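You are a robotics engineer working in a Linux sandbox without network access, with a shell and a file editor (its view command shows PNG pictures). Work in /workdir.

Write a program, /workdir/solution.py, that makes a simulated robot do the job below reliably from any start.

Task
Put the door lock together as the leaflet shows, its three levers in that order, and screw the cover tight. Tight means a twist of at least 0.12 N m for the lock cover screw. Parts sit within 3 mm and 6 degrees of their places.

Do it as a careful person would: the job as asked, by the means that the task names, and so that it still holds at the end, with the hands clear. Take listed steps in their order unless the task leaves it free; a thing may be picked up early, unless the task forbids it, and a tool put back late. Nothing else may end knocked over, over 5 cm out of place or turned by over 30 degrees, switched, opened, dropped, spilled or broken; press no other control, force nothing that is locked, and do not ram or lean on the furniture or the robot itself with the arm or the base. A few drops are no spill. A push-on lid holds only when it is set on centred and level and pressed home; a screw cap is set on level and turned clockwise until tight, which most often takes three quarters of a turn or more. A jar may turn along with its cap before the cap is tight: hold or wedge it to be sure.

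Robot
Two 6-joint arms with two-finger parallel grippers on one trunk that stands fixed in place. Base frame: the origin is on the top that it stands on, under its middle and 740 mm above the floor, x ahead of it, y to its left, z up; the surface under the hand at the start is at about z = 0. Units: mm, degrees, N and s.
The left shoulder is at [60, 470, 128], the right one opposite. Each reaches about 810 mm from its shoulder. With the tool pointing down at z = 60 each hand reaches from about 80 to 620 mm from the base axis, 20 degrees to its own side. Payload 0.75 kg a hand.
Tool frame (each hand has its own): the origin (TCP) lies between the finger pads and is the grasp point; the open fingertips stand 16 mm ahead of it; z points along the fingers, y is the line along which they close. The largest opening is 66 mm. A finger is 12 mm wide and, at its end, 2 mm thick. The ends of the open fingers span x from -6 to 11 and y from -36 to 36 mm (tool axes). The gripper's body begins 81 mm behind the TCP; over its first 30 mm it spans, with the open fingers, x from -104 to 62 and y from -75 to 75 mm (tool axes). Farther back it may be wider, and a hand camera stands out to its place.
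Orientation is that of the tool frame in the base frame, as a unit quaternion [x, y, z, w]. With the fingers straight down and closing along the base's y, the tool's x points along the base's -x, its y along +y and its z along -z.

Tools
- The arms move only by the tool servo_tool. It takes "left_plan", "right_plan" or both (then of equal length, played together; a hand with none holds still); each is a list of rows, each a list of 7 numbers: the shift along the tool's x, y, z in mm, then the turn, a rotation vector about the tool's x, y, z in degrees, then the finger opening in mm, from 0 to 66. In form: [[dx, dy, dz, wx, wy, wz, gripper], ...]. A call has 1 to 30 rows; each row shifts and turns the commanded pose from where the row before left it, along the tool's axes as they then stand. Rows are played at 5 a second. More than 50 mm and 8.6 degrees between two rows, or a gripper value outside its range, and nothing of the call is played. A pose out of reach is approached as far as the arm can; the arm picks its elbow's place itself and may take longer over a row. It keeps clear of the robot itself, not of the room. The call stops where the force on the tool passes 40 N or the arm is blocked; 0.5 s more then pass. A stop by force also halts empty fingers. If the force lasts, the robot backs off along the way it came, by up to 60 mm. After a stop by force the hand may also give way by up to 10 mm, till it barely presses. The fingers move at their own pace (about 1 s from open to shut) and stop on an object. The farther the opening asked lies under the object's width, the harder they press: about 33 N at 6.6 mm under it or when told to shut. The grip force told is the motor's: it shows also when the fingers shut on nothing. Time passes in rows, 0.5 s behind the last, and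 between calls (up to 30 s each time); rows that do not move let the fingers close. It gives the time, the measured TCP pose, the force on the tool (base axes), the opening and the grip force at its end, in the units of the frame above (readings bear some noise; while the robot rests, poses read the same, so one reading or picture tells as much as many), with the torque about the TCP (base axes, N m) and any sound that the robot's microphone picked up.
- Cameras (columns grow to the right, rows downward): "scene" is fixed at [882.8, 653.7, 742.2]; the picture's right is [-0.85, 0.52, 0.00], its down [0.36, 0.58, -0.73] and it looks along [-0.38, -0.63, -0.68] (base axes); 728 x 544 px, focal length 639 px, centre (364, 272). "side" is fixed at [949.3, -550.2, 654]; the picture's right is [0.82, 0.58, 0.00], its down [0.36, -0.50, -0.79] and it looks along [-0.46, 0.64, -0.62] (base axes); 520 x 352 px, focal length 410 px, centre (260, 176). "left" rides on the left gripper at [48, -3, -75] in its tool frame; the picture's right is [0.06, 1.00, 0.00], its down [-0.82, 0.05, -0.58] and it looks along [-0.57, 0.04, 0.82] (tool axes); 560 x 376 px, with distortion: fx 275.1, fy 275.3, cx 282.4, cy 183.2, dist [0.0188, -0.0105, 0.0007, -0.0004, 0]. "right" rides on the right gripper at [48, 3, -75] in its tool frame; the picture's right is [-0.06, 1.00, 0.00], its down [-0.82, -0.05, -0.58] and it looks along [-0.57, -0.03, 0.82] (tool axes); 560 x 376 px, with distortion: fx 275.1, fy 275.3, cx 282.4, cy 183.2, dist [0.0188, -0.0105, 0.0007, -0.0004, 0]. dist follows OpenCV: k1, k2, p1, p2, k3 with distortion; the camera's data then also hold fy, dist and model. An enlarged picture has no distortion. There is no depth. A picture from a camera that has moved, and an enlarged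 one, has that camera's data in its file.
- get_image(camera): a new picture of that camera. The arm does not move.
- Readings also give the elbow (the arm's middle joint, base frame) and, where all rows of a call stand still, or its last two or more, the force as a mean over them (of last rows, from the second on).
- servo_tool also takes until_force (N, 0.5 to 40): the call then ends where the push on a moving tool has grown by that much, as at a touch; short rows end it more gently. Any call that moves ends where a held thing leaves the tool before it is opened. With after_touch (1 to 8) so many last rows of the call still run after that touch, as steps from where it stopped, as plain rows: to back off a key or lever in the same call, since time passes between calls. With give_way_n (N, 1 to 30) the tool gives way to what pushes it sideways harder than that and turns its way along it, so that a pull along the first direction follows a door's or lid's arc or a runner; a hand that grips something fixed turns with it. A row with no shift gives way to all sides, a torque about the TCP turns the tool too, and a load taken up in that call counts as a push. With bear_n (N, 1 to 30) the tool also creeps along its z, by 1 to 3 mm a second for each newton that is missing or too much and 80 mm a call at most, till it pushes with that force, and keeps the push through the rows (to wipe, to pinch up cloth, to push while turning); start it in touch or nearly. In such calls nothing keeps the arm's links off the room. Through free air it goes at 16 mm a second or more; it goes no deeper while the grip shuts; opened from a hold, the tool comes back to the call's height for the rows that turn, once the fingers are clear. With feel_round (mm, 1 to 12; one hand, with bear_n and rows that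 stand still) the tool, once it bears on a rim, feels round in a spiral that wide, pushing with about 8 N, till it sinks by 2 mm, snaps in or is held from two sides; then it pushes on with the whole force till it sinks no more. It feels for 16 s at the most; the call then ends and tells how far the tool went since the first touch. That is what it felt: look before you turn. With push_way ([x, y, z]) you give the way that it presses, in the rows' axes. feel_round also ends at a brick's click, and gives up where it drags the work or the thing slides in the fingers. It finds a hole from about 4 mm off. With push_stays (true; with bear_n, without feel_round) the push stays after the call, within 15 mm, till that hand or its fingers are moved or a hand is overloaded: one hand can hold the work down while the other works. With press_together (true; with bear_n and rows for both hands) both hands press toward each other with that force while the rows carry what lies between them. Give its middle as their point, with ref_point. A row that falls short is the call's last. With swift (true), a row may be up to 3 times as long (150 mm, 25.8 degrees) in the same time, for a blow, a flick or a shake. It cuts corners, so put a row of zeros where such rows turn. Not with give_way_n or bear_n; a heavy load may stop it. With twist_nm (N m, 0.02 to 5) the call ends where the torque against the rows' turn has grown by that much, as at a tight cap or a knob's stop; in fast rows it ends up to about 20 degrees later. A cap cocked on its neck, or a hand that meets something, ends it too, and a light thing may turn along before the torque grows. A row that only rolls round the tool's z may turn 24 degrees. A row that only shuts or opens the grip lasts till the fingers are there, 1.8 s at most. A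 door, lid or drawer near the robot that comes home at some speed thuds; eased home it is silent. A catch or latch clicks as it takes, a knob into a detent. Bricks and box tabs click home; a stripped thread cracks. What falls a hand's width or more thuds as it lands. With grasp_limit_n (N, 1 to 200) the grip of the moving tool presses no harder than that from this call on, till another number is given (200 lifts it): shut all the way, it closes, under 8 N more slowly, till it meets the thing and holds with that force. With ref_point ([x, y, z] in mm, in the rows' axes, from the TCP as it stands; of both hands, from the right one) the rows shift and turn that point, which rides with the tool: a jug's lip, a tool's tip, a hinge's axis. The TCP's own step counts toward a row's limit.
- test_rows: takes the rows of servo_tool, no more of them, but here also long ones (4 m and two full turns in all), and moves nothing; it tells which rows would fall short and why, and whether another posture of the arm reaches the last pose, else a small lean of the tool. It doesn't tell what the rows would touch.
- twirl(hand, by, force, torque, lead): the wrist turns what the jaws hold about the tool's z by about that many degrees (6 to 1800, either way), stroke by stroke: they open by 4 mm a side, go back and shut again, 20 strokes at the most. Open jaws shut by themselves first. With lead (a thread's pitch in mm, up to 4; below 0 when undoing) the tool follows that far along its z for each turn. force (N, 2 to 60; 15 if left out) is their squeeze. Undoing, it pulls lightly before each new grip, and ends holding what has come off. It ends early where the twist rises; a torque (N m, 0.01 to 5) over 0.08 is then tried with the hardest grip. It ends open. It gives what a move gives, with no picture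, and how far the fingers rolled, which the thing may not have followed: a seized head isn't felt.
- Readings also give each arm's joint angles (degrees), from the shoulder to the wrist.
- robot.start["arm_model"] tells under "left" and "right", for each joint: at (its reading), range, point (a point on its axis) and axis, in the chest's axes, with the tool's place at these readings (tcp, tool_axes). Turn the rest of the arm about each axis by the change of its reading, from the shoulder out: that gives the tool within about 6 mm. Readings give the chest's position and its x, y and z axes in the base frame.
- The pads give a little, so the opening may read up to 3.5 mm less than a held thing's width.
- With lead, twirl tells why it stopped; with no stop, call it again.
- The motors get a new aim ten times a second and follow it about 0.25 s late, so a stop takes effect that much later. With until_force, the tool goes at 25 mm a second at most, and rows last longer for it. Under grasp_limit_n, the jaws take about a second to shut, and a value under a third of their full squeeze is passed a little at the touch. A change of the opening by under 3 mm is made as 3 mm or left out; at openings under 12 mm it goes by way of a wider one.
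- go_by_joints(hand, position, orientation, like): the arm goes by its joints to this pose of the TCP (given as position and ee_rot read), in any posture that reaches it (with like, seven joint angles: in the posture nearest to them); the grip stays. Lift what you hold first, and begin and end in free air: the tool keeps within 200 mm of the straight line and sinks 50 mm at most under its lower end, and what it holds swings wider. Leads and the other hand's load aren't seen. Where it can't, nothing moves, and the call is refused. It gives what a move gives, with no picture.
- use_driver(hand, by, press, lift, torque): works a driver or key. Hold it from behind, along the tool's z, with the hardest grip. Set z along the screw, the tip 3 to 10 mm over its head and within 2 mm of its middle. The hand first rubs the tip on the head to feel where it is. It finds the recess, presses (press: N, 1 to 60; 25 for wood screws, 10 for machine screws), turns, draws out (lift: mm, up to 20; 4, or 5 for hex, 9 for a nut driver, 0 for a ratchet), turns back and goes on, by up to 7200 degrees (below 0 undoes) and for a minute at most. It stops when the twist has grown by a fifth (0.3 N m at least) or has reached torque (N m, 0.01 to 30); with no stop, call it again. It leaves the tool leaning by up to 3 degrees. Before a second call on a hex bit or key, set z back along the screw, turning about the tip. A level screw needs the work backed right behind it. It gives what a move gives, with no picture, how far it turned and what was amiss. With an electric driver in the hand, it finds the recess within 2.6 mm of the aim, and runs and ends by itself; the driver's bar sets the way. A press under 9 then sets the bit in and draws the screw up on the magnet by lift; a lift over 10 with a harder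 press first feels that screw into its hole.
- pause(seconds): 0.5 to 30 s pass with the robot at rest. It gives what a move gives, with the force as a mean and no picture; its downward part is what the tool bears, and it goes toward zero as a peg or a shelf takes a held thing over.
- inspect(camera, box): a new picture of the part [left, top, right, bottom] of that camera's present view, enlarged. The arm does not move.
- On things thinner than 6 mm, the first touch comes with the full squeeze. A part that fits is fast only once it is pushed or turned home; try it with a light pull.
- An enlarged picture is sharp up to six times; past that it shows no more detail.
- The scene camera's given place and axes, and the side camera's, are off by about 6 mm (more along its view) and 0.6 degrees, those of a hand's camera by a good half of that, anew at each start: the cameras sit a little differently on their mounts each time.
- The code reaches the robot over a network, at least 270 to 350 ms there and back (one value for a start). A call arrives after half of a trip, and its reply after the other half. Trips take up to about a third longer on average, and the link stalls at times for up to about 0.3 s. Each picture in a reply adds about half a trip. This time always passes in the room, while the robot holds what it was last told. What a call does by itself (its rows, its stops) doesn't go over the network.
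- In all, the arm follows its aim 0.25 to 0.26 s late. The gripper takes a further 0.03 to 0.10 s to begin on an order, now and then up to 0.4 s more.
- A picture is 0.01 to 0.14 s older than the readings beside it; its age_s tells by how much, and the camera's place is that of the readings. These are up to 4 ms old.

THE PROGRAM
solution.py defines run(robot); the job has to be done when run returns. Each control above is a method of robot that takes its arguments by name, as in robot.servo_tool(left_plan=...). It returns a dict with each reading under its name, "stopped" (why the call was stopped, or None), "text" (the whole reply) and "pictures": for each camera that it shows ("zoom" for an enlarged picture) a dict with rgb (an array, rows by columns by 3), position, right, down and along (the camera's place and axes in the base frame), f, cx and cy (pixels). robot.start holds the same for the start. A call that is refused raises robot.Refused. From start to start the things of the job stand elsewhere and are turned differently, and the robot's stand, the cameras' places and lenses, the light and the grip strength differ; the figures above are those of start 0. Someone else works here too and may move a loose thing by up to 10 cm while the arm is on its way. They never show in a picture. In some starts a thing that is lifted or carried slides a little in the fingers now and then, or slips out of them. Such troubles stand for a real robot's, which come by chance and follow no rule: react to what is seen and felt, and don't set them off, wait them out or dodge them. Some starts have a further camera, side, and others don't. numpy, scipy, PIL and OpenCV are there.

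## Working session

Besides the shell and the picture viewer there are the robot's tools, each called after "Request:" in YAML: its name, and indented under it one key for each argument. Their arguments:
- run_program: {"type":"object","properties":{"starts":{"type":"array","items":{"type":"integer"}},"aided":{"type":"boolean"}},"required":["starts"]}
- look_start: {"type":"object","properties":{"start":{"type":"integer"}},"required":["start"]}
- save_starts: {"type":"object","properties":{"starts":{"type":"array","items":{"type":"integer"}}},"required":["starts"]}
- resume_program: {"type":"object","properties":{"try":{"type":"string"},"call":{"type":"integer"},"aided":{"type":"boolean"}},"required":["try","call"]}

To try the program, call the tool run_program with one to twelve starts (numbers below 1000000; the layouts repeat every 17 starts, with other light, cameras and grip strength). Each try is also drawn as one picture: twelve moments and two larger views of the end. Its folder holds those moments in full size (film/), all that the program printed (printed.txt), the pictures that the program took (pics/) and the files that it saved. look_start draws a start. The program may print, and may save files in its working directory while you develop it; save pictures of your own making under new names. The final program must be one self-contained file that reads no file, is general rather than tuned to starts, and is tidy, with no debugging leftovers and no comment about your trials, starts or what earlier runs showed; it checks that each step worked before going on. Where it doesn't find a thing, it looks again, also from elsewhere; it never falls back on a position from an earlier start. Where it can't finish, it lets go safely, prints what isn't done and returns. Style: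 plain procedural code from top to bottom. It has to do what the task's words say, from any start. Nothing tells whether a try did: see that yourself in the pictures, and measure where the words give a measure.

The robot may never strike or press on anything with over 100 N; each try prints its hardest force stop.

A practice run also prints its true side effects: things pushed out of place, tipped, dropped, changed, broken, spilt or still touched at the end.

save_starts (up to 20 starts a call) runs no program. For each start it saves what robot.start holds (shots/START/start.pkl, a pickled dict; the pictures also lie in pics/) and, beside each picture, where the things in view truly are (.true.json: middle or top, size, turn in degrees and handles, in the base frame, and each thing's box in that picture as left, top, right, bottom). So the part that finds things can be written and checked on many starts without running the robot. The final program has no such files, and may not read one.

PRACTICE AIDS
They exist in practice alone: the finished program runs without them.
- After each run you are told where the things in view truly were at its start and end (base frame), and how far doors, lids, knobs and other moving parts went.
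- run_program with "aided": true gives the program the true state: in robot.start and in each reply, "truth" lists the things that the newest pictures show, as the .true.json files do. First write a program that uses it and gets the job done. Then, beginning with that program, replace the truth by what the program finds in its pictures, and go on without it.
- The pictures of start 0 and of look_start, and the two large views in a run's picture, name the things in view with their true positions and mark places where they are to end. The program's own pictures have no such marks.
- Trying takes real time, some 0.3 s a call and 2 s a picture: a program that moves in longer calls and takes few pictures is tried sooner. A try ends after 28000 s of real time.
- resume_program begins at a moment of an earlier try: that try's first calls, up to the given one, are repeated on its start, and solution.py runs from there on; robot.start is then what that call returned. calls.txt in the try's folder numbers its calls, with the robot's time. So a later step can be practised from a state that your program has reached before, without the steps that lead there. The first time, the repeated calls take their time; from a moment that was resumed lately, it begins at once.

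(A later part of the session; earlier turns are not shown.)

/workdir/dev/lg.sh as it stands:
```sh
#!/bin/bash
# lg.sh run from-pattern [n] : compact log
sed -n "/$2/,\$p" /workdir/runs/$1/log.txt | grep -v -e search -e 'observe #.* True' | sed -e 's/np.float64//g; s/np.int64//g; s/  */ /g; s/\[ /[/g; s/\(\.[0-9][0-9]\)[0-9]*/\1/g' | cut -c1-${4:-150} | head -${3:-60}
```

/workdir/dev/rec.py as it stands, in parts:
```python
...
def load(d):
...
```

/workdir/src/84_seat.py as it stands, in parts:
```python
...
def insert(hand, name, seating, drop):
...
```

View /tmp/m.jpg

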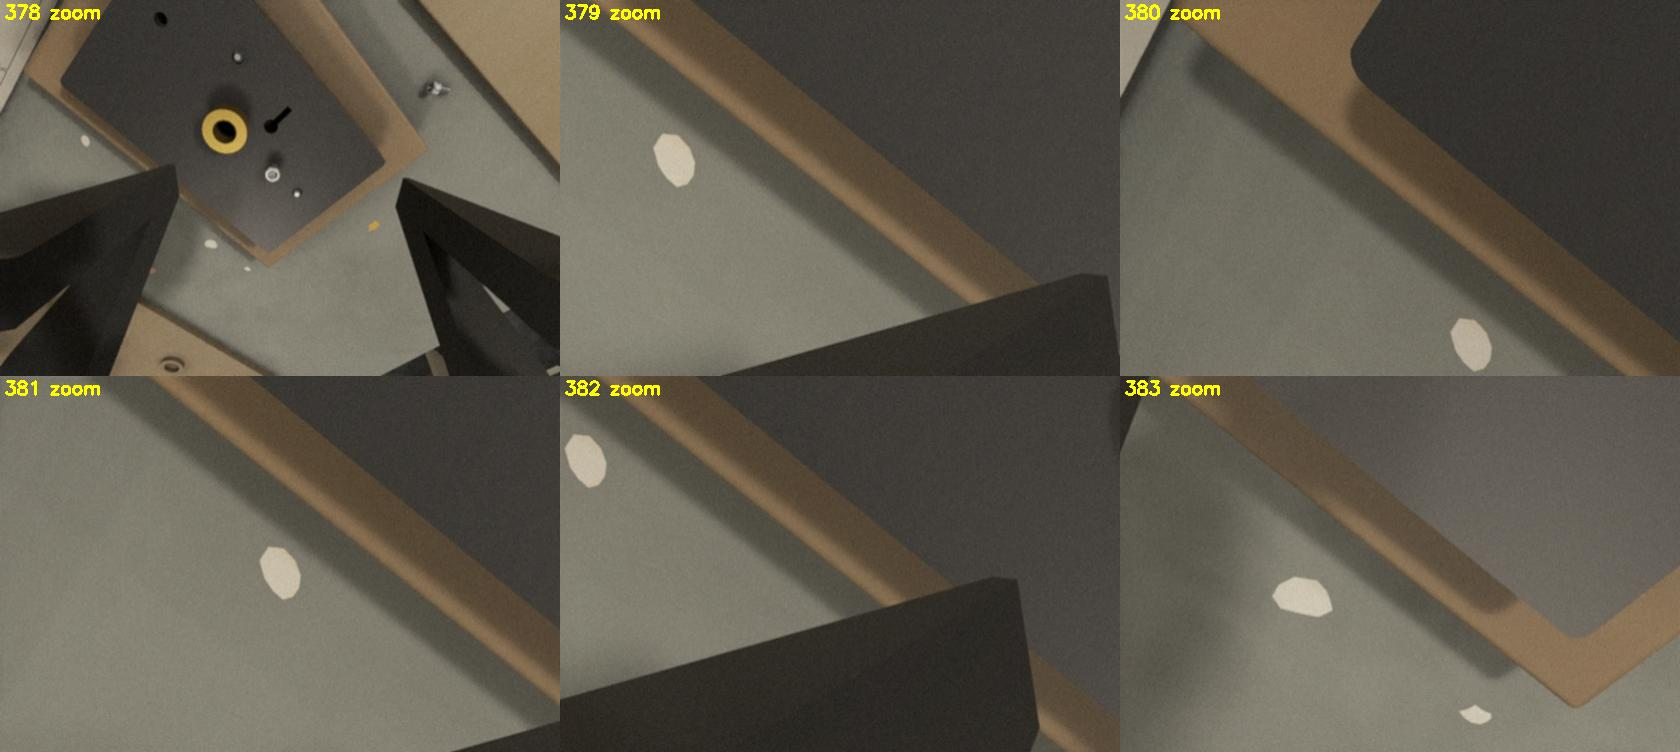

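```bash
cd /workdir && cat > /tmp/a.py <<'E'
import sys; sys.path.insert(0,'/workdir/dev')
import rec, numpy as np, cv2
from PIL import Image
L=rec.load('runs/017_start0')
last=None
for i in list(range(200,322))+list(range(355,376)):
    n,k,r,t=L[i]
    s=[x for x in r.get('truth',[]) if 'screw' in x['name'] and 'driver' not in x['name'] and x['centre'][2]>30]
    if s and n=='servo_tool' and s[0]['centre'][2]<55:
        d={a:b for a,b in s[0].items() if a not in('name','box')}
        if d!=last: print(i,d,r['left_contact_force'],r['left_gripper_width'])
        last=d
print([x for x in L[376][2]['truth'] if 'screw' in x['name'] or 'cover' in x['name'] or 'case' in x['name']])
E
python /tmp/a.py | cut -c1-900; dev/lg.sh 017_start6 '==== first' 400 | grep -v -e 'saw' -e observe | head -120
```

```text
210 {'centre': [413.0, 79.0, 54.0], 'size': [9.0, 9.0, 14.0], 'yaw': 99.0, 'tilt': 1, 'foot_top_z': [47.0, 61.0]} [-3.0, 2.9, -0.3] 7.8
211 {'centre': [412.0, 79.0, 54.0], 'size': [9.0, 9.0, 14.0], 'yaw': 99.0, 'tilt': 1, 'foot_top_z': [46.0, 61.0]} [4.9, -2.3, -1.9] 7.8
212 {'centre': [408.0, 79.0, 54.0], 'size': [9.0, 9.0, 14.0], 'yaw': 99.0, 'tilt': 2, 'foot_top_z': [47.0, 61.0]} [3.7, -1.1, -1.6] 7.8
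213 {'centre': [409.0, 78.0, 54.0], 'size': [9.0, 9.0, 14.0], 'yaw': 99.0, 'tilt': 1, 'foot_top_z': [46.0, 61.0]} [-2.2, 2.9, 4.1] 7.8
214 {'centre': [410.0, 78.0, 53.0], 'size': [9.0, 9.0, 14.0], 'yaw': 99.0, 'tilt': 1, 'foot_top_z': [46.0, 60.0]} [3.9, -2.4, -1.1] 7.8
215 {'centre': [410.0, 78.0, 51.0], 'size': [9.0, 9.0, 14.0], 'yaw': 99.0, 'tilt': 1, 'foot_top_z': [44.0, 58.0]} [-0.4, -0.4, 3.2] 7.8
232 {'centre': [412.0, 79.0, 54.0], 'size': [9.0, 9.0, 14.0], 'yaw': 100.0, 'tilt': 2, 'foot_top_z': [46.0, 61.0]} [0.7, 0.3, 2.7] 7.8
233 {'centre': [412.0, 79.0, 54.0], 'size': [9.0, 9.0, 14.0], 'yaw': 101.0, 'tilt': 2, 'foot_top_z': [46.0, 61.0]} [0.9, 1.2, 4.3] 7.8
235 {'centre': [409.0, 80.0, 51.0], 'size': [9.0, 9.0, 14.0], 'yaw': 100.0, 'tilt': 3, 'foot_top_z': [44.0, 58.0]} [0.4, 0.8, 3.7] 7.8
236 {'centre': [409.0, 78.0, 52.0], 'size': [9.0, 9.0, 14.0], 'yaw': 100.0, 'tilt': 2, 'foot_top_z': [44.0, 59.0]} [5.2, -2.4, -0.9] 7.8
237 {'centre': [409.0, 78.0, 52.0], 'size': [9.0, 9.0, 14.0], 'yaw': 100.0, 'tilt': 2, 'foot_top_z': [45.0, 59.0]} [-2.6, 2.7, 0.0] 7.8
238 {'centre': [411.0, 79.0, 51.0], 'size': [9.0, 9.0, 14.0], 'yaw': 101.0, 'tilt': 3, 'foot_top_z': [44.0, 58.0]} [-2.9, 2.4, 0.6] 7.8
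239 {'centre': [411.0, 78.0, 51.0], 'size': [9.0, 9.0, 14.0], 'yaw': 101.0, 'tilt': 2, 'foot_top_z': [44.0, 58.0]} [0.2, 2.4, 8.2] 7.8
242 {'centre': [411.0, 78.0, 51.0], 'size': [9.0, 9.0, 14.0], 'yaw': 101.0, 'tilt': 3, 'foot_top_z': [44.0, 58.0]} [0.1, 3.6, 12.0] 7.8
250 {'centre': [409.0, 77.0, 54.0], 'size': [9.0, 9.0, 14.0], 'yaw': 100.0, 'tilt': 3, 'foot_top_z': [47.0, 61.0]} [0.0, 1.1, -2.6] 7.8
255 {'centre': [410.0, 76.0, 54.0], 'size': [9.0, 9.0, 14.0], 'yaw': 101.0, 'tilt': 3, 'foot_top_z': [46.0, 61.0]} [4.8, -3.2, 0.4] 7.8
256 {'centre': [409.0, 76.0, 54.0], 'size': [9.0, 9.0, 14.0], 'yaw': 101.0, 'tilt': 3, 'foot_top_z': [46.0, 61.0]} [-0.2, 0.2, 3.0] 7.8
257 {'centre': [408.0, 76.0, 54.0], 'size': [9.0, 9.0, 14.0], 'yaw': 101.0, 'tilt': 3, 'foot_top_z': [46.0, 61.0]} [-3.4, 1.3, 5.6] 7.8
258 {'centre': [411.0, 76.0, 54.0], 'size': [9.0, 9.0, 14.0], 'yaw': 101.0, 'tilt': 3, 'foot_top_z': [46.0, 61.0]} [-3.5, 3.6, 3.5] 7.8
259 {'centre': [412.0, 76.0, 54.0], 'size': [9.0, 9.0, 14.0], 'yaw': 101.0, 'tilt': 3, 'foot_top_z': [46.0, 61.0]} [5.1, -4.2, 0.7] 7.8
260 {'centre': [410.0, 79.0, 51.0], 'size': [9.0, 9.0, 14.0], 'yaw': 101.0, 'tilt': 3, 'foot_top_z': [44.0, 58.0]} [-1.1, -0.1, 4.5] 7.8
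261 {'centre': [410.0, 78.0, 51.0], 'size': [9.0, 9.0, 14.0], 'yaw': 101.0, 'tilt': 3, 'foot_top_z': [44.0, 58.0]} [-1.3, 3.4, 10.8] 7.8
263 {'centre': [411.0, 78.0, 51.0], 'size': [9.0, 9.0, 14.0], 'yaw': 101.0, 'tilt': 4, 'foot_top_z': [44.0, 58.0]} [-0.9, 3.9, 12.9] 7.8
266 {'centre': [411.0, 78.0, 51.0], 'size': [9.0, 9.0, 14.0], 'yaw': 101.0, 'tilt': 3, 'foot_top_z': [44.0, 58.0]} [0.0, 1.5, 11.8] 7.8
272 {'centre': [410.0, 80.0, 52.0], 'size': [9.0, 9.0, 14.0], 'yaw': 101.0, 'tilt': 4, 'foot_top_z': [44.0, 59.0]} [0.1, -0.2, -3.0] 7.8
277 {'centre': [410.0, 79.0, 50.0], 'size': [9.0, 9.0, 14.0], 'yaw': 103.0, 'tilt': 5, 'foot_top_z': [43.0, 57.0]} [5.0, -3.2, -2.2] 7.8
278 {'centre': [410.0, 79.0, 51.0], 'size': [9.0, 9.0, 14.0], 'yaw': 103.0, 'tilt': 2, 'foot_top_z': [44.0, 58.0]} [-3.4, 3.7, 1.4] 7.8
279 {'centre': [411.0, 78.0, 52.0], 'size': [9.0, 9.0, 14.0], 'yaw': 104.0, 'tilt': 2, 'foot_top_z': [44.0, 59.0]} [1.2, 1.7, -2.6] 7.8
280 {'centre': [410.0, 79.0, 50.0], 'size': [9.0, 9.0, 14.0], 'yaw': 103.0, 'tilt': 2, 'foot_top_z': [43.0, 57.0]} [-1.6, 2.7, 0.0] 7.8
281 {'centre': [411.0, 78.0, 52.0], 'size': [9.0, 9.0, 14.0], 'yaw': 103.0, 'tilt': 1, 'foot_top_z': [45.0, 59.0]} [0.1, 1.4, -2.8] 7.8
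282 {'centre': [411.0, 78.0, 51.0], 'size': [9.0, 9.0, 14.0], 'yaw': 104.0, 'tilt': 1, 'foot_top_z': [44.0, 58.0]} [-0.1, 1.6, 6.8] 7.8
284 {'centre': [411.0, 78.0, 51.0], 'size': [9.0, 9.0, 14.0], 'yaw': 103.0, 'tilt': 1, 'foot_top_z': [44.0, 58.0]} [-7.3, 8.2, 6.2] 7.8
285 {'centre': [411.0, 78.0, 51.0], 'size': [9.0, 9.0, 14.0], 'yaw': 103.0, 'tilt': 4, 'foot_top_z': [44.0, 58.0]} [-1.5, 5.4, 9.5] 7.8
287 {'centre': [411.0, 78.0, 51.0], 'size': [9.0, 9.0, 14.0], 'yaw': 103.0, 'tilt': 4, 'foot_top_z': [44.0, 59.0]} [-1.5, 3.9, 10.7] 7.8
288 {'centre': [411.0, 77.0, 51.0], 'size': [9.0, 9.0, 14.0], 'yaw': 103.0, 'tilt': 4, 'foot_top_z': [44.0, 59.0]} [-1.9, 3.6, 11.7] 7.8
294 {'centre': [410.0, 78.0, 53.0], 'size': [9.0, 9.0, 14.0], 'yaw': 103.0, 'tilt': 4, 'foot_top_z': [46.0, 61.0]} [2.2, -2.0, -2.2] 7.8
299 {'centre': [411.0, 76.0, 54.0], 'size': [9.0, 9.0, 14.0], 'yaw': 104.0, 'tilt': 4, 'foot_top_z': [46.0, 61.0]} [-1.4, 1.7, 4.7] 7.8
300 {'centre': [411.0, 76.0, 54.0], 'size': [9.0, 9.0, 14.0], 'yaw': 104.0, 'tilt': 3, 'foot_top_z': [46.0, 61.0]} [0.0, -0.6, 2.8] 7.8
310 {'centre': [411.0, 76.0, 54.0], 'size': [9.0, 9.0, 14.0], 'yaw': 103.0, 'tilt': 3, 'foot_top_z': [46.0, 61.0]} [-1.3, 1.1, 8.5] 7.8
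311 {'centre': [412.0, 76.0, 54.0], 'size': [9.0, 9.0, 14.0], 'yaw': 103.0, 'tilt': 3, 'foot_top_z': [46.0, 61.0]} [-0.2, -1.5, 9.4] 7.8
313 {'centre': [412.0, 76.0, 54.0], 'size': [9.0, 9.0, 14.0], 'yaw': 103.0, 'tilt': 2, 'foot_top_z': [46.0, 61.0]} [-1.8, -0.4, 11.3] 7.8
315 {'centre': [412.0, 76.0, 54.0], 'size': [9.0, 9.0, 14.0], 'yaw': 103.0, 'tilt': 1, 'foot_top_z': [46.0, 61.0]} [1.9, -3.0, 10.8] 7.8
368 {'centre': [411.0, 80.0, 53.0], 'size': [9.0, 9.0, 14.0], 'yaw': 84.0, 'tilt': 2, 'foot_top_z': [46.0, 61.0]} [0.2, -0.6, 0.3] 7.8
371 {'centre': [411.0, 79.0, 51.0], 'size': [9.0, 9.0, 14.0], 'yaw': 84.0, 'tilt': 3, 'foot_top_z': [44.0, 58.0]} [0.2, 1.4, 2.0] 7.8
372 {'centre': [411.0, 78.0, 51.0], 'size': [9.0, 9.0, 14.0], 'yaw': 83.0, 'tilt': 8, 'foot_top_z': [43.0, 58.0]} [0.7, 1.1, 5.1] 7.8
373 {'centre': [411.0, 76.0, 48.0], 'size': [9.0, 9.0, 14.0], 'yaw': 89.0, 'tilt': 0, 'foot_top_z': [41.0, 55.0]} [0.1, -0.1, 0.0] 0.0
[{'name': 'rim lock case', 'centre': [379.0, 79.0, 25.0], 'size': [190.0, 140.0, 50.0], 'yaw': 179.0, 'tilt': 0, 'foot_top_z': [0.0, 50.0]}, {'name': 'lock cover', 'centre': [380.0, 79.0, 51.0], 'size': [146.0, 94.0, 14.0], 'yaw': 179.0, 'tilt': 0, 'foot_top_z': [44.0, 58.0]}, {'name': 'lock cover screw', 'centre': [411.0, 76.0, 48.0], 'size': [9.0, 9.0, 14.0], 'yaw': 89.0, 'tilt': 0, 'foot_top_z': [41.0, 55.0]}, {'name': 'lock cover screw', 'centre': [458.0, 172.0, 4.0], 'size': [9.0, 9.0, 14.0], 'yaw': 117.0, 'tilt': 76, 'foot_top_z': [-4.0, 11.0]}, {'name': 'lock cover board', 'centre': [461.0, 299.0, 23.0], 'size': [210.0, 270.0, 45.0], 'yaw': 97.0, 'tilt': 0, 'foot_top_z': [0.0, 45.0]}, {'name': 'short screwdriver', 'centre': [380.0, 346.0, 57.0], 'size': [95.0, 36.0, 33.0], 'yaw': -78.0, 'tilt': 83, 'foot_top_z': [8.0, 107.0], 'handles':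 [[380.0, 349.0, 83.0]]}]
 209.8 ==== first screw
 209.8 best_grip left first screw (inf, 0, 66) lean 75 [0. 0. 11.3]
 209.8 best_grip left first screw ((5.28), (619), 24) lean 5 [-0. -1.48 11.54]
 225.1 settle True calls 0 [-0.14 -0.87 -3.28 -0.11 0.2 0.05]
 225.1 !! fit_part the first screw is not where it was
 230.4 LOCATE first screw [463.28 371.99 10.89]
 235.7 ENTER #49 first screw left [436.05 289.49 10.85 -10.84 75.5 ]
 235.7 best_grip left first screw ((3.47), (600), 18) lean 28 [-0. -0.37 11.47]
 245.3 settle True calls 0 [1.16 -0.1 -2.41 0.48 -0.2 -0.05]
 250.2 settle True calls 2 [-0.12 -0.07 0. -0.16 -0.1 0.01]
 251.7 grasp left [433.81 276.91 13.22] F [1. -1.7 3.9] M [-0.01 0.05 -0.01] w 7.4 29.1 None
 253.8 seat_plan first screw cost 1.58 drop 0.0 lean 46
 259.0 at seat first screw [-4.73 -0.29 21.49 2.25 0.33 -0.81]
 263.6 at seat first screw [0.18 0.51 8.21 0.71 -0.08 0.16]
 267.3 settle True calls 1 [-0.18 0.4 -0.27 0.18 -0.32 -0.28]
 268.6 sink first screw [-0.68 1.31 5.98 0.35 0.15 0. ] F [-0.9 1.4 6.4]
 269.9 sink first screw [-0.76 1.4 5.98 0.35 0.21 -0.15] F [-0.7 -0.1 6.7]
 271.2 sink first screw [-0.77 1.4 5.94 0.47 0.27 -0.05] F [1.4 -1.4 7.7]
 272.5 sink first screw [-0.8 1.35 5.94 0.63 0.43 -0.02] F [2.4 -2. 9.5]
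 273.8 sink first screw [-0.51 0.93 6. 0.71 0.51 -0. ] F [3.7 -3.6 7.8]
 275.0 sink first screw [-0.5 0.73 5.91 0.71 0.51 -0. ] F [2.6 -2.8 8.5]
 276.3 sink first screw [-0.4 0.64 5.91 0.72 0.51 -0. ] F [2.4 -2.8 8.3]
 276.3 at seat first screw [-0.19 0.76 6.61 2.14 0.72 -0.09]
 280.2 at seat first screw [0.56 -0.22 11.68 1.05 0.31 0.12]
 289.1 settle True calls 5 [-0.7 0.25 -1.77 0.5 -0.11 -0.25]
 290.3 sink first screw [-0.39 0.06 7.91 0.22 -0.06 0.37] F [0.7 0.8 8.6]
 291.5 sink first screw [-0.62 0.34 7.95 0.29 0.28 0.13] F [-0.8 1. 9.6]
 292.7 sink first screw [-0.86 0.73 7.89 0.4 0.29 0.38] F [-0.2 1.6 10.1]
 294.0 sink first screw [-1.17 0.97 7.86 0.59 0.48 0.34] F [0.1 0.6 11.2]
 295.2 sink first screw [-1.28 1.13 7.79 0.67 0.56 0.36] F [2.1 0.4 9.7]
 296.5 sink first screw [-1.2 1.04 7.76 0.86 0.65 0.12] F [3.5 -4.2 9.2]
 297.8 sink first screw [-0.74 -0.04 7.48 0.7 0.9 0.38] F [3.4 -2.3 8.3]
 297.8 at seat first screw [-0.53 2.26 5.17 11.58 2.28 -1.61]
 302.4 at seat first screw [0.32 -0.9 6.89 1.97 4.85 -1.5 ]
 307.9 settle True calls 2 [-0.41 -0.44 -0.48 0.31 0.05 -0.19]
 309.1 sink first screw [-0.68 0.1 6.49 0.29 0.25 0.07] F [-4. 3.5 4.6]
 310.3 sink first screw [-1.7 0.89 6.71 0.42 0.58 0.14] F [1.6 0.1 10.1]
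 311.6 sink first screw [-1.76 1. 6.65 0.59 0.7 0.4 ] F [3.2 -1.4 9.4]
 312.9 sink first screw [-1.67 1.11 6.68 0.74 0.9 0.27] F [4.7 -1.7 11. ]
 314.2 sink first screw [-0.55 0.1 6.23 0.85 0.97 0.35] F [6.1 -1.6 10.2]
 315.5 sink first screw [-0.42 -0.89 6.14 0.85 0.96 0.35] F [4.8 -1.9 11.6]
 316.8 sink first screw [-0.43 -1.44 5.94 0.78 0.81 0.65] F [1.4 1.2 11.2]
 316.8 at seat first screw [-0.27 -1.7 5.94 2.65 0.69 0.47]
 320.6 at seat first screw [0.8 -3.25 5.69 2.79 -1.73 0.64]
 329.7 settle True calls 5 [-0.73 -0.41 -0.48 0.11 0.24 0.12]
 331.0 sink first screw [-0.91 0.28 6.38 0.11 0.2 0.21] F [-0.2 3.1 8.9]
 332.2 sink first screw [-1.03 0.87 6.12 0.44 0.37 0.29] F [0.6 2.5 11.6]
 333.6 sink first screw [-1.22 0.97 6.13 0.43 0.5 0.48] F [-0.2 1.8 12.2]
 334.8 sink first screw [-1.37 1.22 6.17 0.67 0.77 0.43] F [1.2 1.3 12.7]
 336.1 sink first screw [-1.37 1.31 6.11 1. 0.94 0.52] F [2.8 -0.1 13.4]
 337.5 sink first screw [-1.26 1.26 6.12 1.07 1.05 0.36] F [3.1 -1.5 11.5]
 338.8 sink first screw [-0.83 0.97 6.23 1.07 1.08 0.2 ] F [4.1 -2.7 11. ]
 338.8 at seat first screw [-0.6 0.07 6.48 0.93 0.91 0.55]
 342.7 at seat first screw [-0.23 -1.24 6.68 -0.51 -0.43 0.44]
 351.5 settle True calls 5 [-0.24 0.79 -0.84 0.09 0.2 0.07]
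 352.7 sink first screw [-0.19 1. 6.57 0.25 0.38 -0.13] F [-0.8 3.1 10.1]
 354.0 sink first screw [-0.56 1.57 6.49 0.4 0.53 0.05] F [-1.4 2.8 12.3]
 355.3 sink first screw [-0.65 1.7 6.42 0.66 0.61 0.13] F [-0.8 1.7 13.4]
 356.5 sink first screw [-0.62 1.84 6.45 0.91 0.72 0.05] F [1.1 -0.3 11.7]
 357.8 sink first screw [-0.58 1.59 6.38 0.96 0.99 -0.07] F [1.1 -1.1 12.5]
 359.1 sink first screw [-0.55 1.5 6.38 0.96 1.02 -0.23] F [3.5 -2.1 12.3]
 360.3 sink first screw [-0.54 1.3 6.39 0.95 1.15 -0.04] F [2.8 -3.2 12.7]
 360.3 at seat first screw [-0.35 1.15 6.55 0.95 1.05 -0.02]
 360.3 !! fit_part the first screw does not go down into its seat
 364.8 put_plan first screw cost 4.39 [417.1 505.03 1.76 30. 56. ]
 364.8 PUT DOWN first screw [417.1 505.03 1.76 30. 56. ]
 373.8 settle True calls 1 [0.4 0.15 -0.28 0.18 -0.18 0.19]
 383.4 LOCATE first screw [416.6 504.87 2.14]
 387.9 ENTER #130 first screw left [415.7 504.9 1.87 22.31 74.51]
 387.9 best_grip left first screw ((2.69), (600), 24) lean 27 [-0. -0.37 11.47]
 396.0 settle True calls 0 [-1.41 0.42 -1.65 -0.08 0.25 0.01]
 399.6 settle True calls 1 [0.25 0.13 -0.18 0.11 -0.25 -0.07]
 401.1 !! grasp the fingers did not get hold of the first screw
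 401.1 !! fit_part the fingers did not get hold of the first screw
 405.9 best_grip left first screw ((3.62), (600), 24) lean 26 [-0. -0.37 11.47]
 409.7 settle True calls 0 [-0.1 -1.39 -2.87 -0.12 0.25 0.09]
 413.3 settle True calls 1 [-0.32 1.06 -0.19 0.24 0.14 -0. ]
 414.8 !! grasp the fingers did not get hold of the first screw
 414.8 !! fit_part the fingers did not get hold of the first screw
 414.8 TROUBLE first screw: the fingers did not get hold of the first screw
```

```bash
cd /workdir && cat > /tmp/a.py <<'E'
import sys; sys.path.insert(0,'/workdir/dev')
import rec, numpy as np, cv2
for run in ('017_start0','017_start6'):
  L=rec.load('runs/'+run)
  last=None
  for i,(n,k,r,t) in enumerate(L[:380]):
    s=[(x['name'][-5:],x['centre'],x['yaw'],x['tilt']) for x in r.get('truth',[]) if x['name'] in('rim lock case','lock cover')]
    if len(s)==2 and s!=last and i>140 and s[1][1][2]<55 and abs(s[1][1][0]-s[0][1][0])<5: print(i,s); last=s
  if run[-1]=='6':
    last=None
    for i,(n,k,r,t) in enumerate(L[:380]):
      s=[x for x in r.get('truth',[]) if 'screw' in x['name'] and 'driver' not in x['name'] and 30<x['centre'][2]<55]
      if s and n=='servo_tool':
        d=(s[0]['centre'],s[0]['tilt'],s[0]['foot_top_z'])
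        if d!=last: print(i,d,r['left_contact_force'])
        last=d
E
python /tmp/a.py | cut -c1-200
```

```text
150 [(' case', [379.0, 82.0, 25.0], 179.0, 0), ('cover', [378.0, 82.0, 53.0], 180.0, 0)]
151 [(' case', [379.0, 82.0, 25.0], 179.0, 0), ('cover', [379.0, 81.0, 51.0], 180.0, 0)]
155 [(' case', [379.0, 82.0, 25.0], 179.0, 0), ('cover', [378.0, 81.0, 51.0], 180.0, 0)]
170 [(' case', [379.0, 82.0, 25.0], 179.0, 0), ('cover', [378.0, 82.0, 51.0], 180.0, 0)]
180 [(' case', [378.0, 82.0, 25.0], 180.0, 0), ('cover', [378.0, 82.0, 53.0], 179.0, 0)]
181 [(' case', [378.0, 82.0, 25.0], 180.0, 0), ('cover', [378.0, 82.0, 51.0], 180.0, 0)]
215 [(' case', [378.0, 82.0, 25.0], 180.0, 0), ('cover', [378.0, 82.0, 51.0], 179.0, 0)]
217 [(' case', [378.0, 82.0, 25.0], 180.0, 0), ('cover', [378.0, 81.0, 51.0], 180.0, 0)]
281 [(' case', [378.0, 82.0, 25.0], 180.0, 0), ('cover', [379.0, 81.0, 51.0], 180.0, 0)]
373 [(' case', [379.0, 79.0, 25.0], 179.0, 0), ('cover', [380.0, 79.0, 51.0], 179.0, 0)]
146 [(' case', [394.0, 94.0, 25.0], 179.0, 0), ('cover', [394.0, 94.0, 53.0], 179.0, 0)]
147 [(' case', [394.0, 94.0, 25.0], 179.0, 0), ('cover', [394.0, 94.0, 51.0], 179.0, 0)]
245 [(' case', [394.0, 94.0, 25.0], 179.0, 0), ('cover', [394.0, 93.0, 51.0], 179.0, 0)]
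176 ([440.0, 279.0, 48.0], 76, [41.0, 56.0]) [0.0, 0.2, -2.1]
188 ([426.0, 89.0, 54.0], 4, [46.0, 61.0]) [-4.1, 2.6, 1.4]
189 ([426.0, 88.0, 54.0], 4, [46.0, 61.0]) [-0.9, 1.4, 6.4]
192 ([426.0, 88.0, 54.0], 3, [46.0, 61.0]) [2.4, -2.0, 9.5]
193 ([426.0, 88.0, 54.0], 2, [46.0, 61.0]) [3.7, -3.6, 7.8]
195 ([426.0, 88.0, 54.0], 3, [46.0, 61.0]) [2.4, -2.8, 8.3]
205 ([427.0, 89.0, 54.0], 6, [46.0, 61.0]) [-3.6, 3.2, -0.2]
206 ([427.0, 88.0, 54.0], 6, [46.0, 61.0]) [1.7, 0.3, 5.2]
209 ([427.0, 88.0, 54.0], 7, [46.0, 61.0]) [2.2, -0.9, 6.3]
210 ([427.0, 88.0, 54.0], 8, [46.0, 61.0]) [0.7, 0.8, 8.6]
211 ([427.0, 88.0, 54.0], 7, [46.0, 61.0]) [-0.8, 1.0, 9.6]
212 ([427.0, 88.0, 54.0], 6, [46.0, 61.0]) [-0.2, 1.6, 10.1]
213 ([427.0, 88.0, 54.0], 5, [46.0, 61.0]) [0.1, 0.6, 11.2]
214 ([427.0, 88.0, 54.0], 4, [46.0, 61.0]) [2.1, 0.4, 9.7]
216 ([427.0, 88.0, 54.0], 10, [46.0, 62.0]) [3.4, -2.3, 8.3]
221 ([425.0, 90.0, 54.0], 8, [46.0, 61.0]) [-4.0, 2.3, -0.1]
226 ([425.0, 91.0, 53.0], 4, [46.0, 61.0]) [-2.8, 3.2, 2.8]
227 ([426.0, 90.0, 53.0], 4, [46.0, 61.0]) [-0.5, 0.4, 5.1]
228 ([426.0, 89.0, 54.0], 4, [46.0, 61.0]) [-4.0, 3.5, 4.6]
229 ([427.0, 89.0, 54.0], 3, [46.0, 61.0]) [1.6, 0.1, 10.1]
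230 ([427.0, 88.0, 54.0], 3, [46.0, 61.0]) [3.2, -1.4, 9.4]
232 ([426.0, 89.0, 54.0], 9, [46.0, 61.0]) [6.1, -1.6, 10.2]
233 ([426.0, 90.0, 53.0], 12, [45.0, 62.0]) [4.8, -1.9, 11.6]
234 ([426.0, 90.0, 53.0], 14, [45.0, 62.0]) [1.4, 1.2, 11.2]
239 ([426.0, 91.0, 53.0], 17, [44.0, 61.0]) [-3.6, 3.6, 0.5]
244 ([426.0, 91.0, 53.0], 15, [45.0, 61.0]) [-2.7, 4.6, 3.1]
245 ([427.0, 90.0, 53.0], 13, [45.0, 61.0]) [-4.0, 4.6, 4.3]
246 ([427.0, 89.0, 53.0], 11, [45.0, 61.0]) [-2.8, 4.4, 4.2]
247 ([427.0, 89.0, 53.0], 9, [45.0, 61.0]) [-2.8, 2.9, 5.0]
248 ([427.0, 89.0, 53.0], 8, [46.0, 61.0]) [-2.1, 5.0, 4.3]
249 ([427.0, 89.0, 53.0], 6, [46.0, 61.0]) [-0.2, 3.1, 8.9]
250 ([427.0, 88.0, 54.0], 4, [46.0, 61.0]) [0.6, 2.5, 11.6]
253 ([427.0, 88.0, 54.0], 5, [46.0, 61.0]) [2.8, -0.1, 13.4]
255 ([427.0, 88.0, 54.0], 8, [46.0, 61.0]) [4.1, -2.7, 11.0]
260 ([427.0, 89.0, 53.0], 9, [46.0, 61.0]) [-3.0, 3.2, 1.3]
265 ([427.0, 87.0, 54.0], 9, [46.0, 62.0]) [2.5, -2.3, 0.7]
268 ([426.0, 87.0, 54.0], 9, [46.0, 62.0]) [3.7, -3.3, 1.1]
269 ([426.0, 87.0, 54.0], 10, [46.0, 62.0]) [4.2, -3.1, 2.0]
271 ([427.0, 87.0, 54.0], 8, [46.0, 61.0]) [-1.4, 2.8, 12.3]
274 ([427.0, 87.0, 54.0], 9, [46.0, 62.0]) [1.1, -1.1, 12.5]
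276 ([427.0, 87.0, 54.0], 10, [46.0, 62.0]) [2.8, -3.2, 12.7]
```

```bash
cd /workdir && sed -n '213,218p' runs/017_start0/calls.txt | cut -c1-150; grep CHECK runs/017_start*/log.txt; cp solution.py dev/sol_screws.py; cat > solution.py <<'E'
def run(robot):
    def show(tag):
        r=robot.inspect(camera='side',box=[170,150,257,209])
        print(tag,[(x['name'][-5:],x['centre'],x['yaw'],x['tilt'],x['foot_top_z']) for x in r['truth'] if x['name'] in('rim lock case','lock cover') or (x['name']=='lock cover screw' and x['centre'][2]>30)])
    show('before')
    r=robot.servo_tool(left_plan=[[0,0,0,0,0,0,16]]*4); print(r['left_gripper_width'],r['stopped'],r['text'][-200:])
    show('open')
    robot.pause(seconds=3)
    show('later')
    robot.servo_tool(left_plan=[[0,0,-8,0,0,0,16]]*4)
    show('away')
E
```

```text
213 285.1 s servo_tool
214 286.3 s servo_tool
215 287.6 s servo_tool
216 288.8 s servo_tool
217 290.1 s servo_tool
218 291.3 s servo_tool
runs/017_start0/log.txt: 116.3 CHECKPOINT survey call 92 cpu 43
runs/017_start0/log.txt: 249.0 CHECKPOINT cover call 189 cpu 60
runs/017_start6/log.txt:  95.3 CHECKPOINT survey call 78 cpu 28
runs/017_start6/log.txt: 209.8 CHECKPOINT cover call 157 cpu 42
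```

Request:
resume_program:
  try: "017_start0"
  call: 216
  aided: true

```text
start 0: the program ran to its end; ended at 298 s after 7 calls; force stops 0; side effects: none; picture: runs/018_start0/film.png
truly, at the start (base frame, mm): rim lock case middle [482.0, 22.0, 25.0], turned -151.0 degrees; latch bolt middle [326.0, -237.0, 14.0], turned 140.0 degrees; latch spring middle [382.0, -165.0, 14.0], turned 77.0 degrees; spindle follower middle [405.0, -319.0, 17.0], turned -101.0 degrees; dead bolt middle [430.0, -220.0, 25.0], turned 90.0 degrees; brass lock lever middle [530.0, -272.0, 19.0], turned 90.0 degrees; blued lock lever middle [485.0, -272.0, 19.0], turned 90.0 degrees; copper lock lever middle [575.0, -272.0, 19.0], turned 90.0 degrees; lock cover middle [500.0, 390.0, 19.0], turned -101.0 degrees; lock cover screw middle [483.0, 269.0, 13.0], turned 119.0 degrees; lock cover screw middle [458.0, 172.0, 4.0], turned 117.0 degrees; lock leaflet middle [179.0, 97.0, 133.0], turned 91.0 degrees; short screwdriver middle [380.0, 346.0, 57.0], turned -78.0 degrees; lock cover board middle [461.0, 299.0, 23.0], turned 97.0 degrees; lock parts board middle [470.0, -220.0, 9.0], turned 90.0 degrees
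truly, at the end (base frame, mm): rim lock case middle [378.0, 82.0, 25.0], turned 180.0 degrees; latch bolt middle [326.0, -237.0, 14.0], turned 140.0 degrees; latch spring middle [382.0, -165.0, 14.0], turned 77.0 degrees; spindle follower middle [405.0, -319.0, 17.0], turned -101.0 degrees; dead bolt middle [430.0, -220.0, 25.0], turned 90.0 degrees; brass lock lever middle [530.0, -272.0, 19.0], turned 90.0 degrees; blued lock lever middle [485.0, -272.0, 19.0], turned 90.0 degrees; copper lock lever middle [575.0, -272.0, 19.0], turned 90.0 degrees; lock cover middle [378.0, 82.0, 51.0], turned 180.0 degrees; lock cover screw middle [410.0, 83.0, 49.0], turned 99.0 degrees; lock cover screw middle [458.0, 172.0, 4.0], turned 117.0 degrees; lock cover board middle [461.0, 299.0, 23.0], turned 97.0 degrees; lock leaflet middle [177.0, 97.0, 133.0], turned 91.0 degrees; short screwdriver middle [380.0, 346.0, 57.0], turned -78.0 degrees; lock parts board middle [470.0, -220.0, 9.0], turned 90.0 degrees
before [(' case', [378.0, 82.0, 25.0], 180.0, 0, [0.0, 50.0]), ('cover', [378.0, 82.0, 51.0], 179.0, 0, [44.0, 58.0]), ('screw', [410.0, 78.0, 51.0], 99.0, 1, [44.0, 58.0])]
15.8 None .3]
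right_elbow: [44.1, -464.9, 432.8]
left joints allow a turn about the tool's z of: [260.0, -80.0]
chest position: [-0.1, 0.1, 127.9]
chest axes: [[1.0, 0.0, 0.0], [0.0, 1.0, 0.0], [0.0, 0.0, 1.0]]
open [(' case', [378.0, 82.0, 25.0], 180.0, 0, [0.0, 50.0]), ('cover', [378.0, 82.0, 51.0], 180.0, 0, [44.0, 58.0]), ('screw', [410.0, 83.0, 49.0], 103.0, 62, [41.0, 57.0])]
later [(' case', [378.0, 82.0, 25.0], 180.0, 0, [0.0, 50.0]), ('cover', [378.0, 82.0, 51.0], 180.0, 0, [44.0, 58.0]), ('screw', [410.0, 83.0, 49.0], 103.0, 62, [41.0, 57.0])]
away [(' case', [378.0, 82.0, 25.0], 180.0, 0, [0.0, 50.0]), ('cover', [378.0, 82.0, 51.0], 180.0, 0, [44.0, 58.0]), ('screw', [410.0, 83.0, 49.0], 99.0, 61, [41.0, 57.0])]
```

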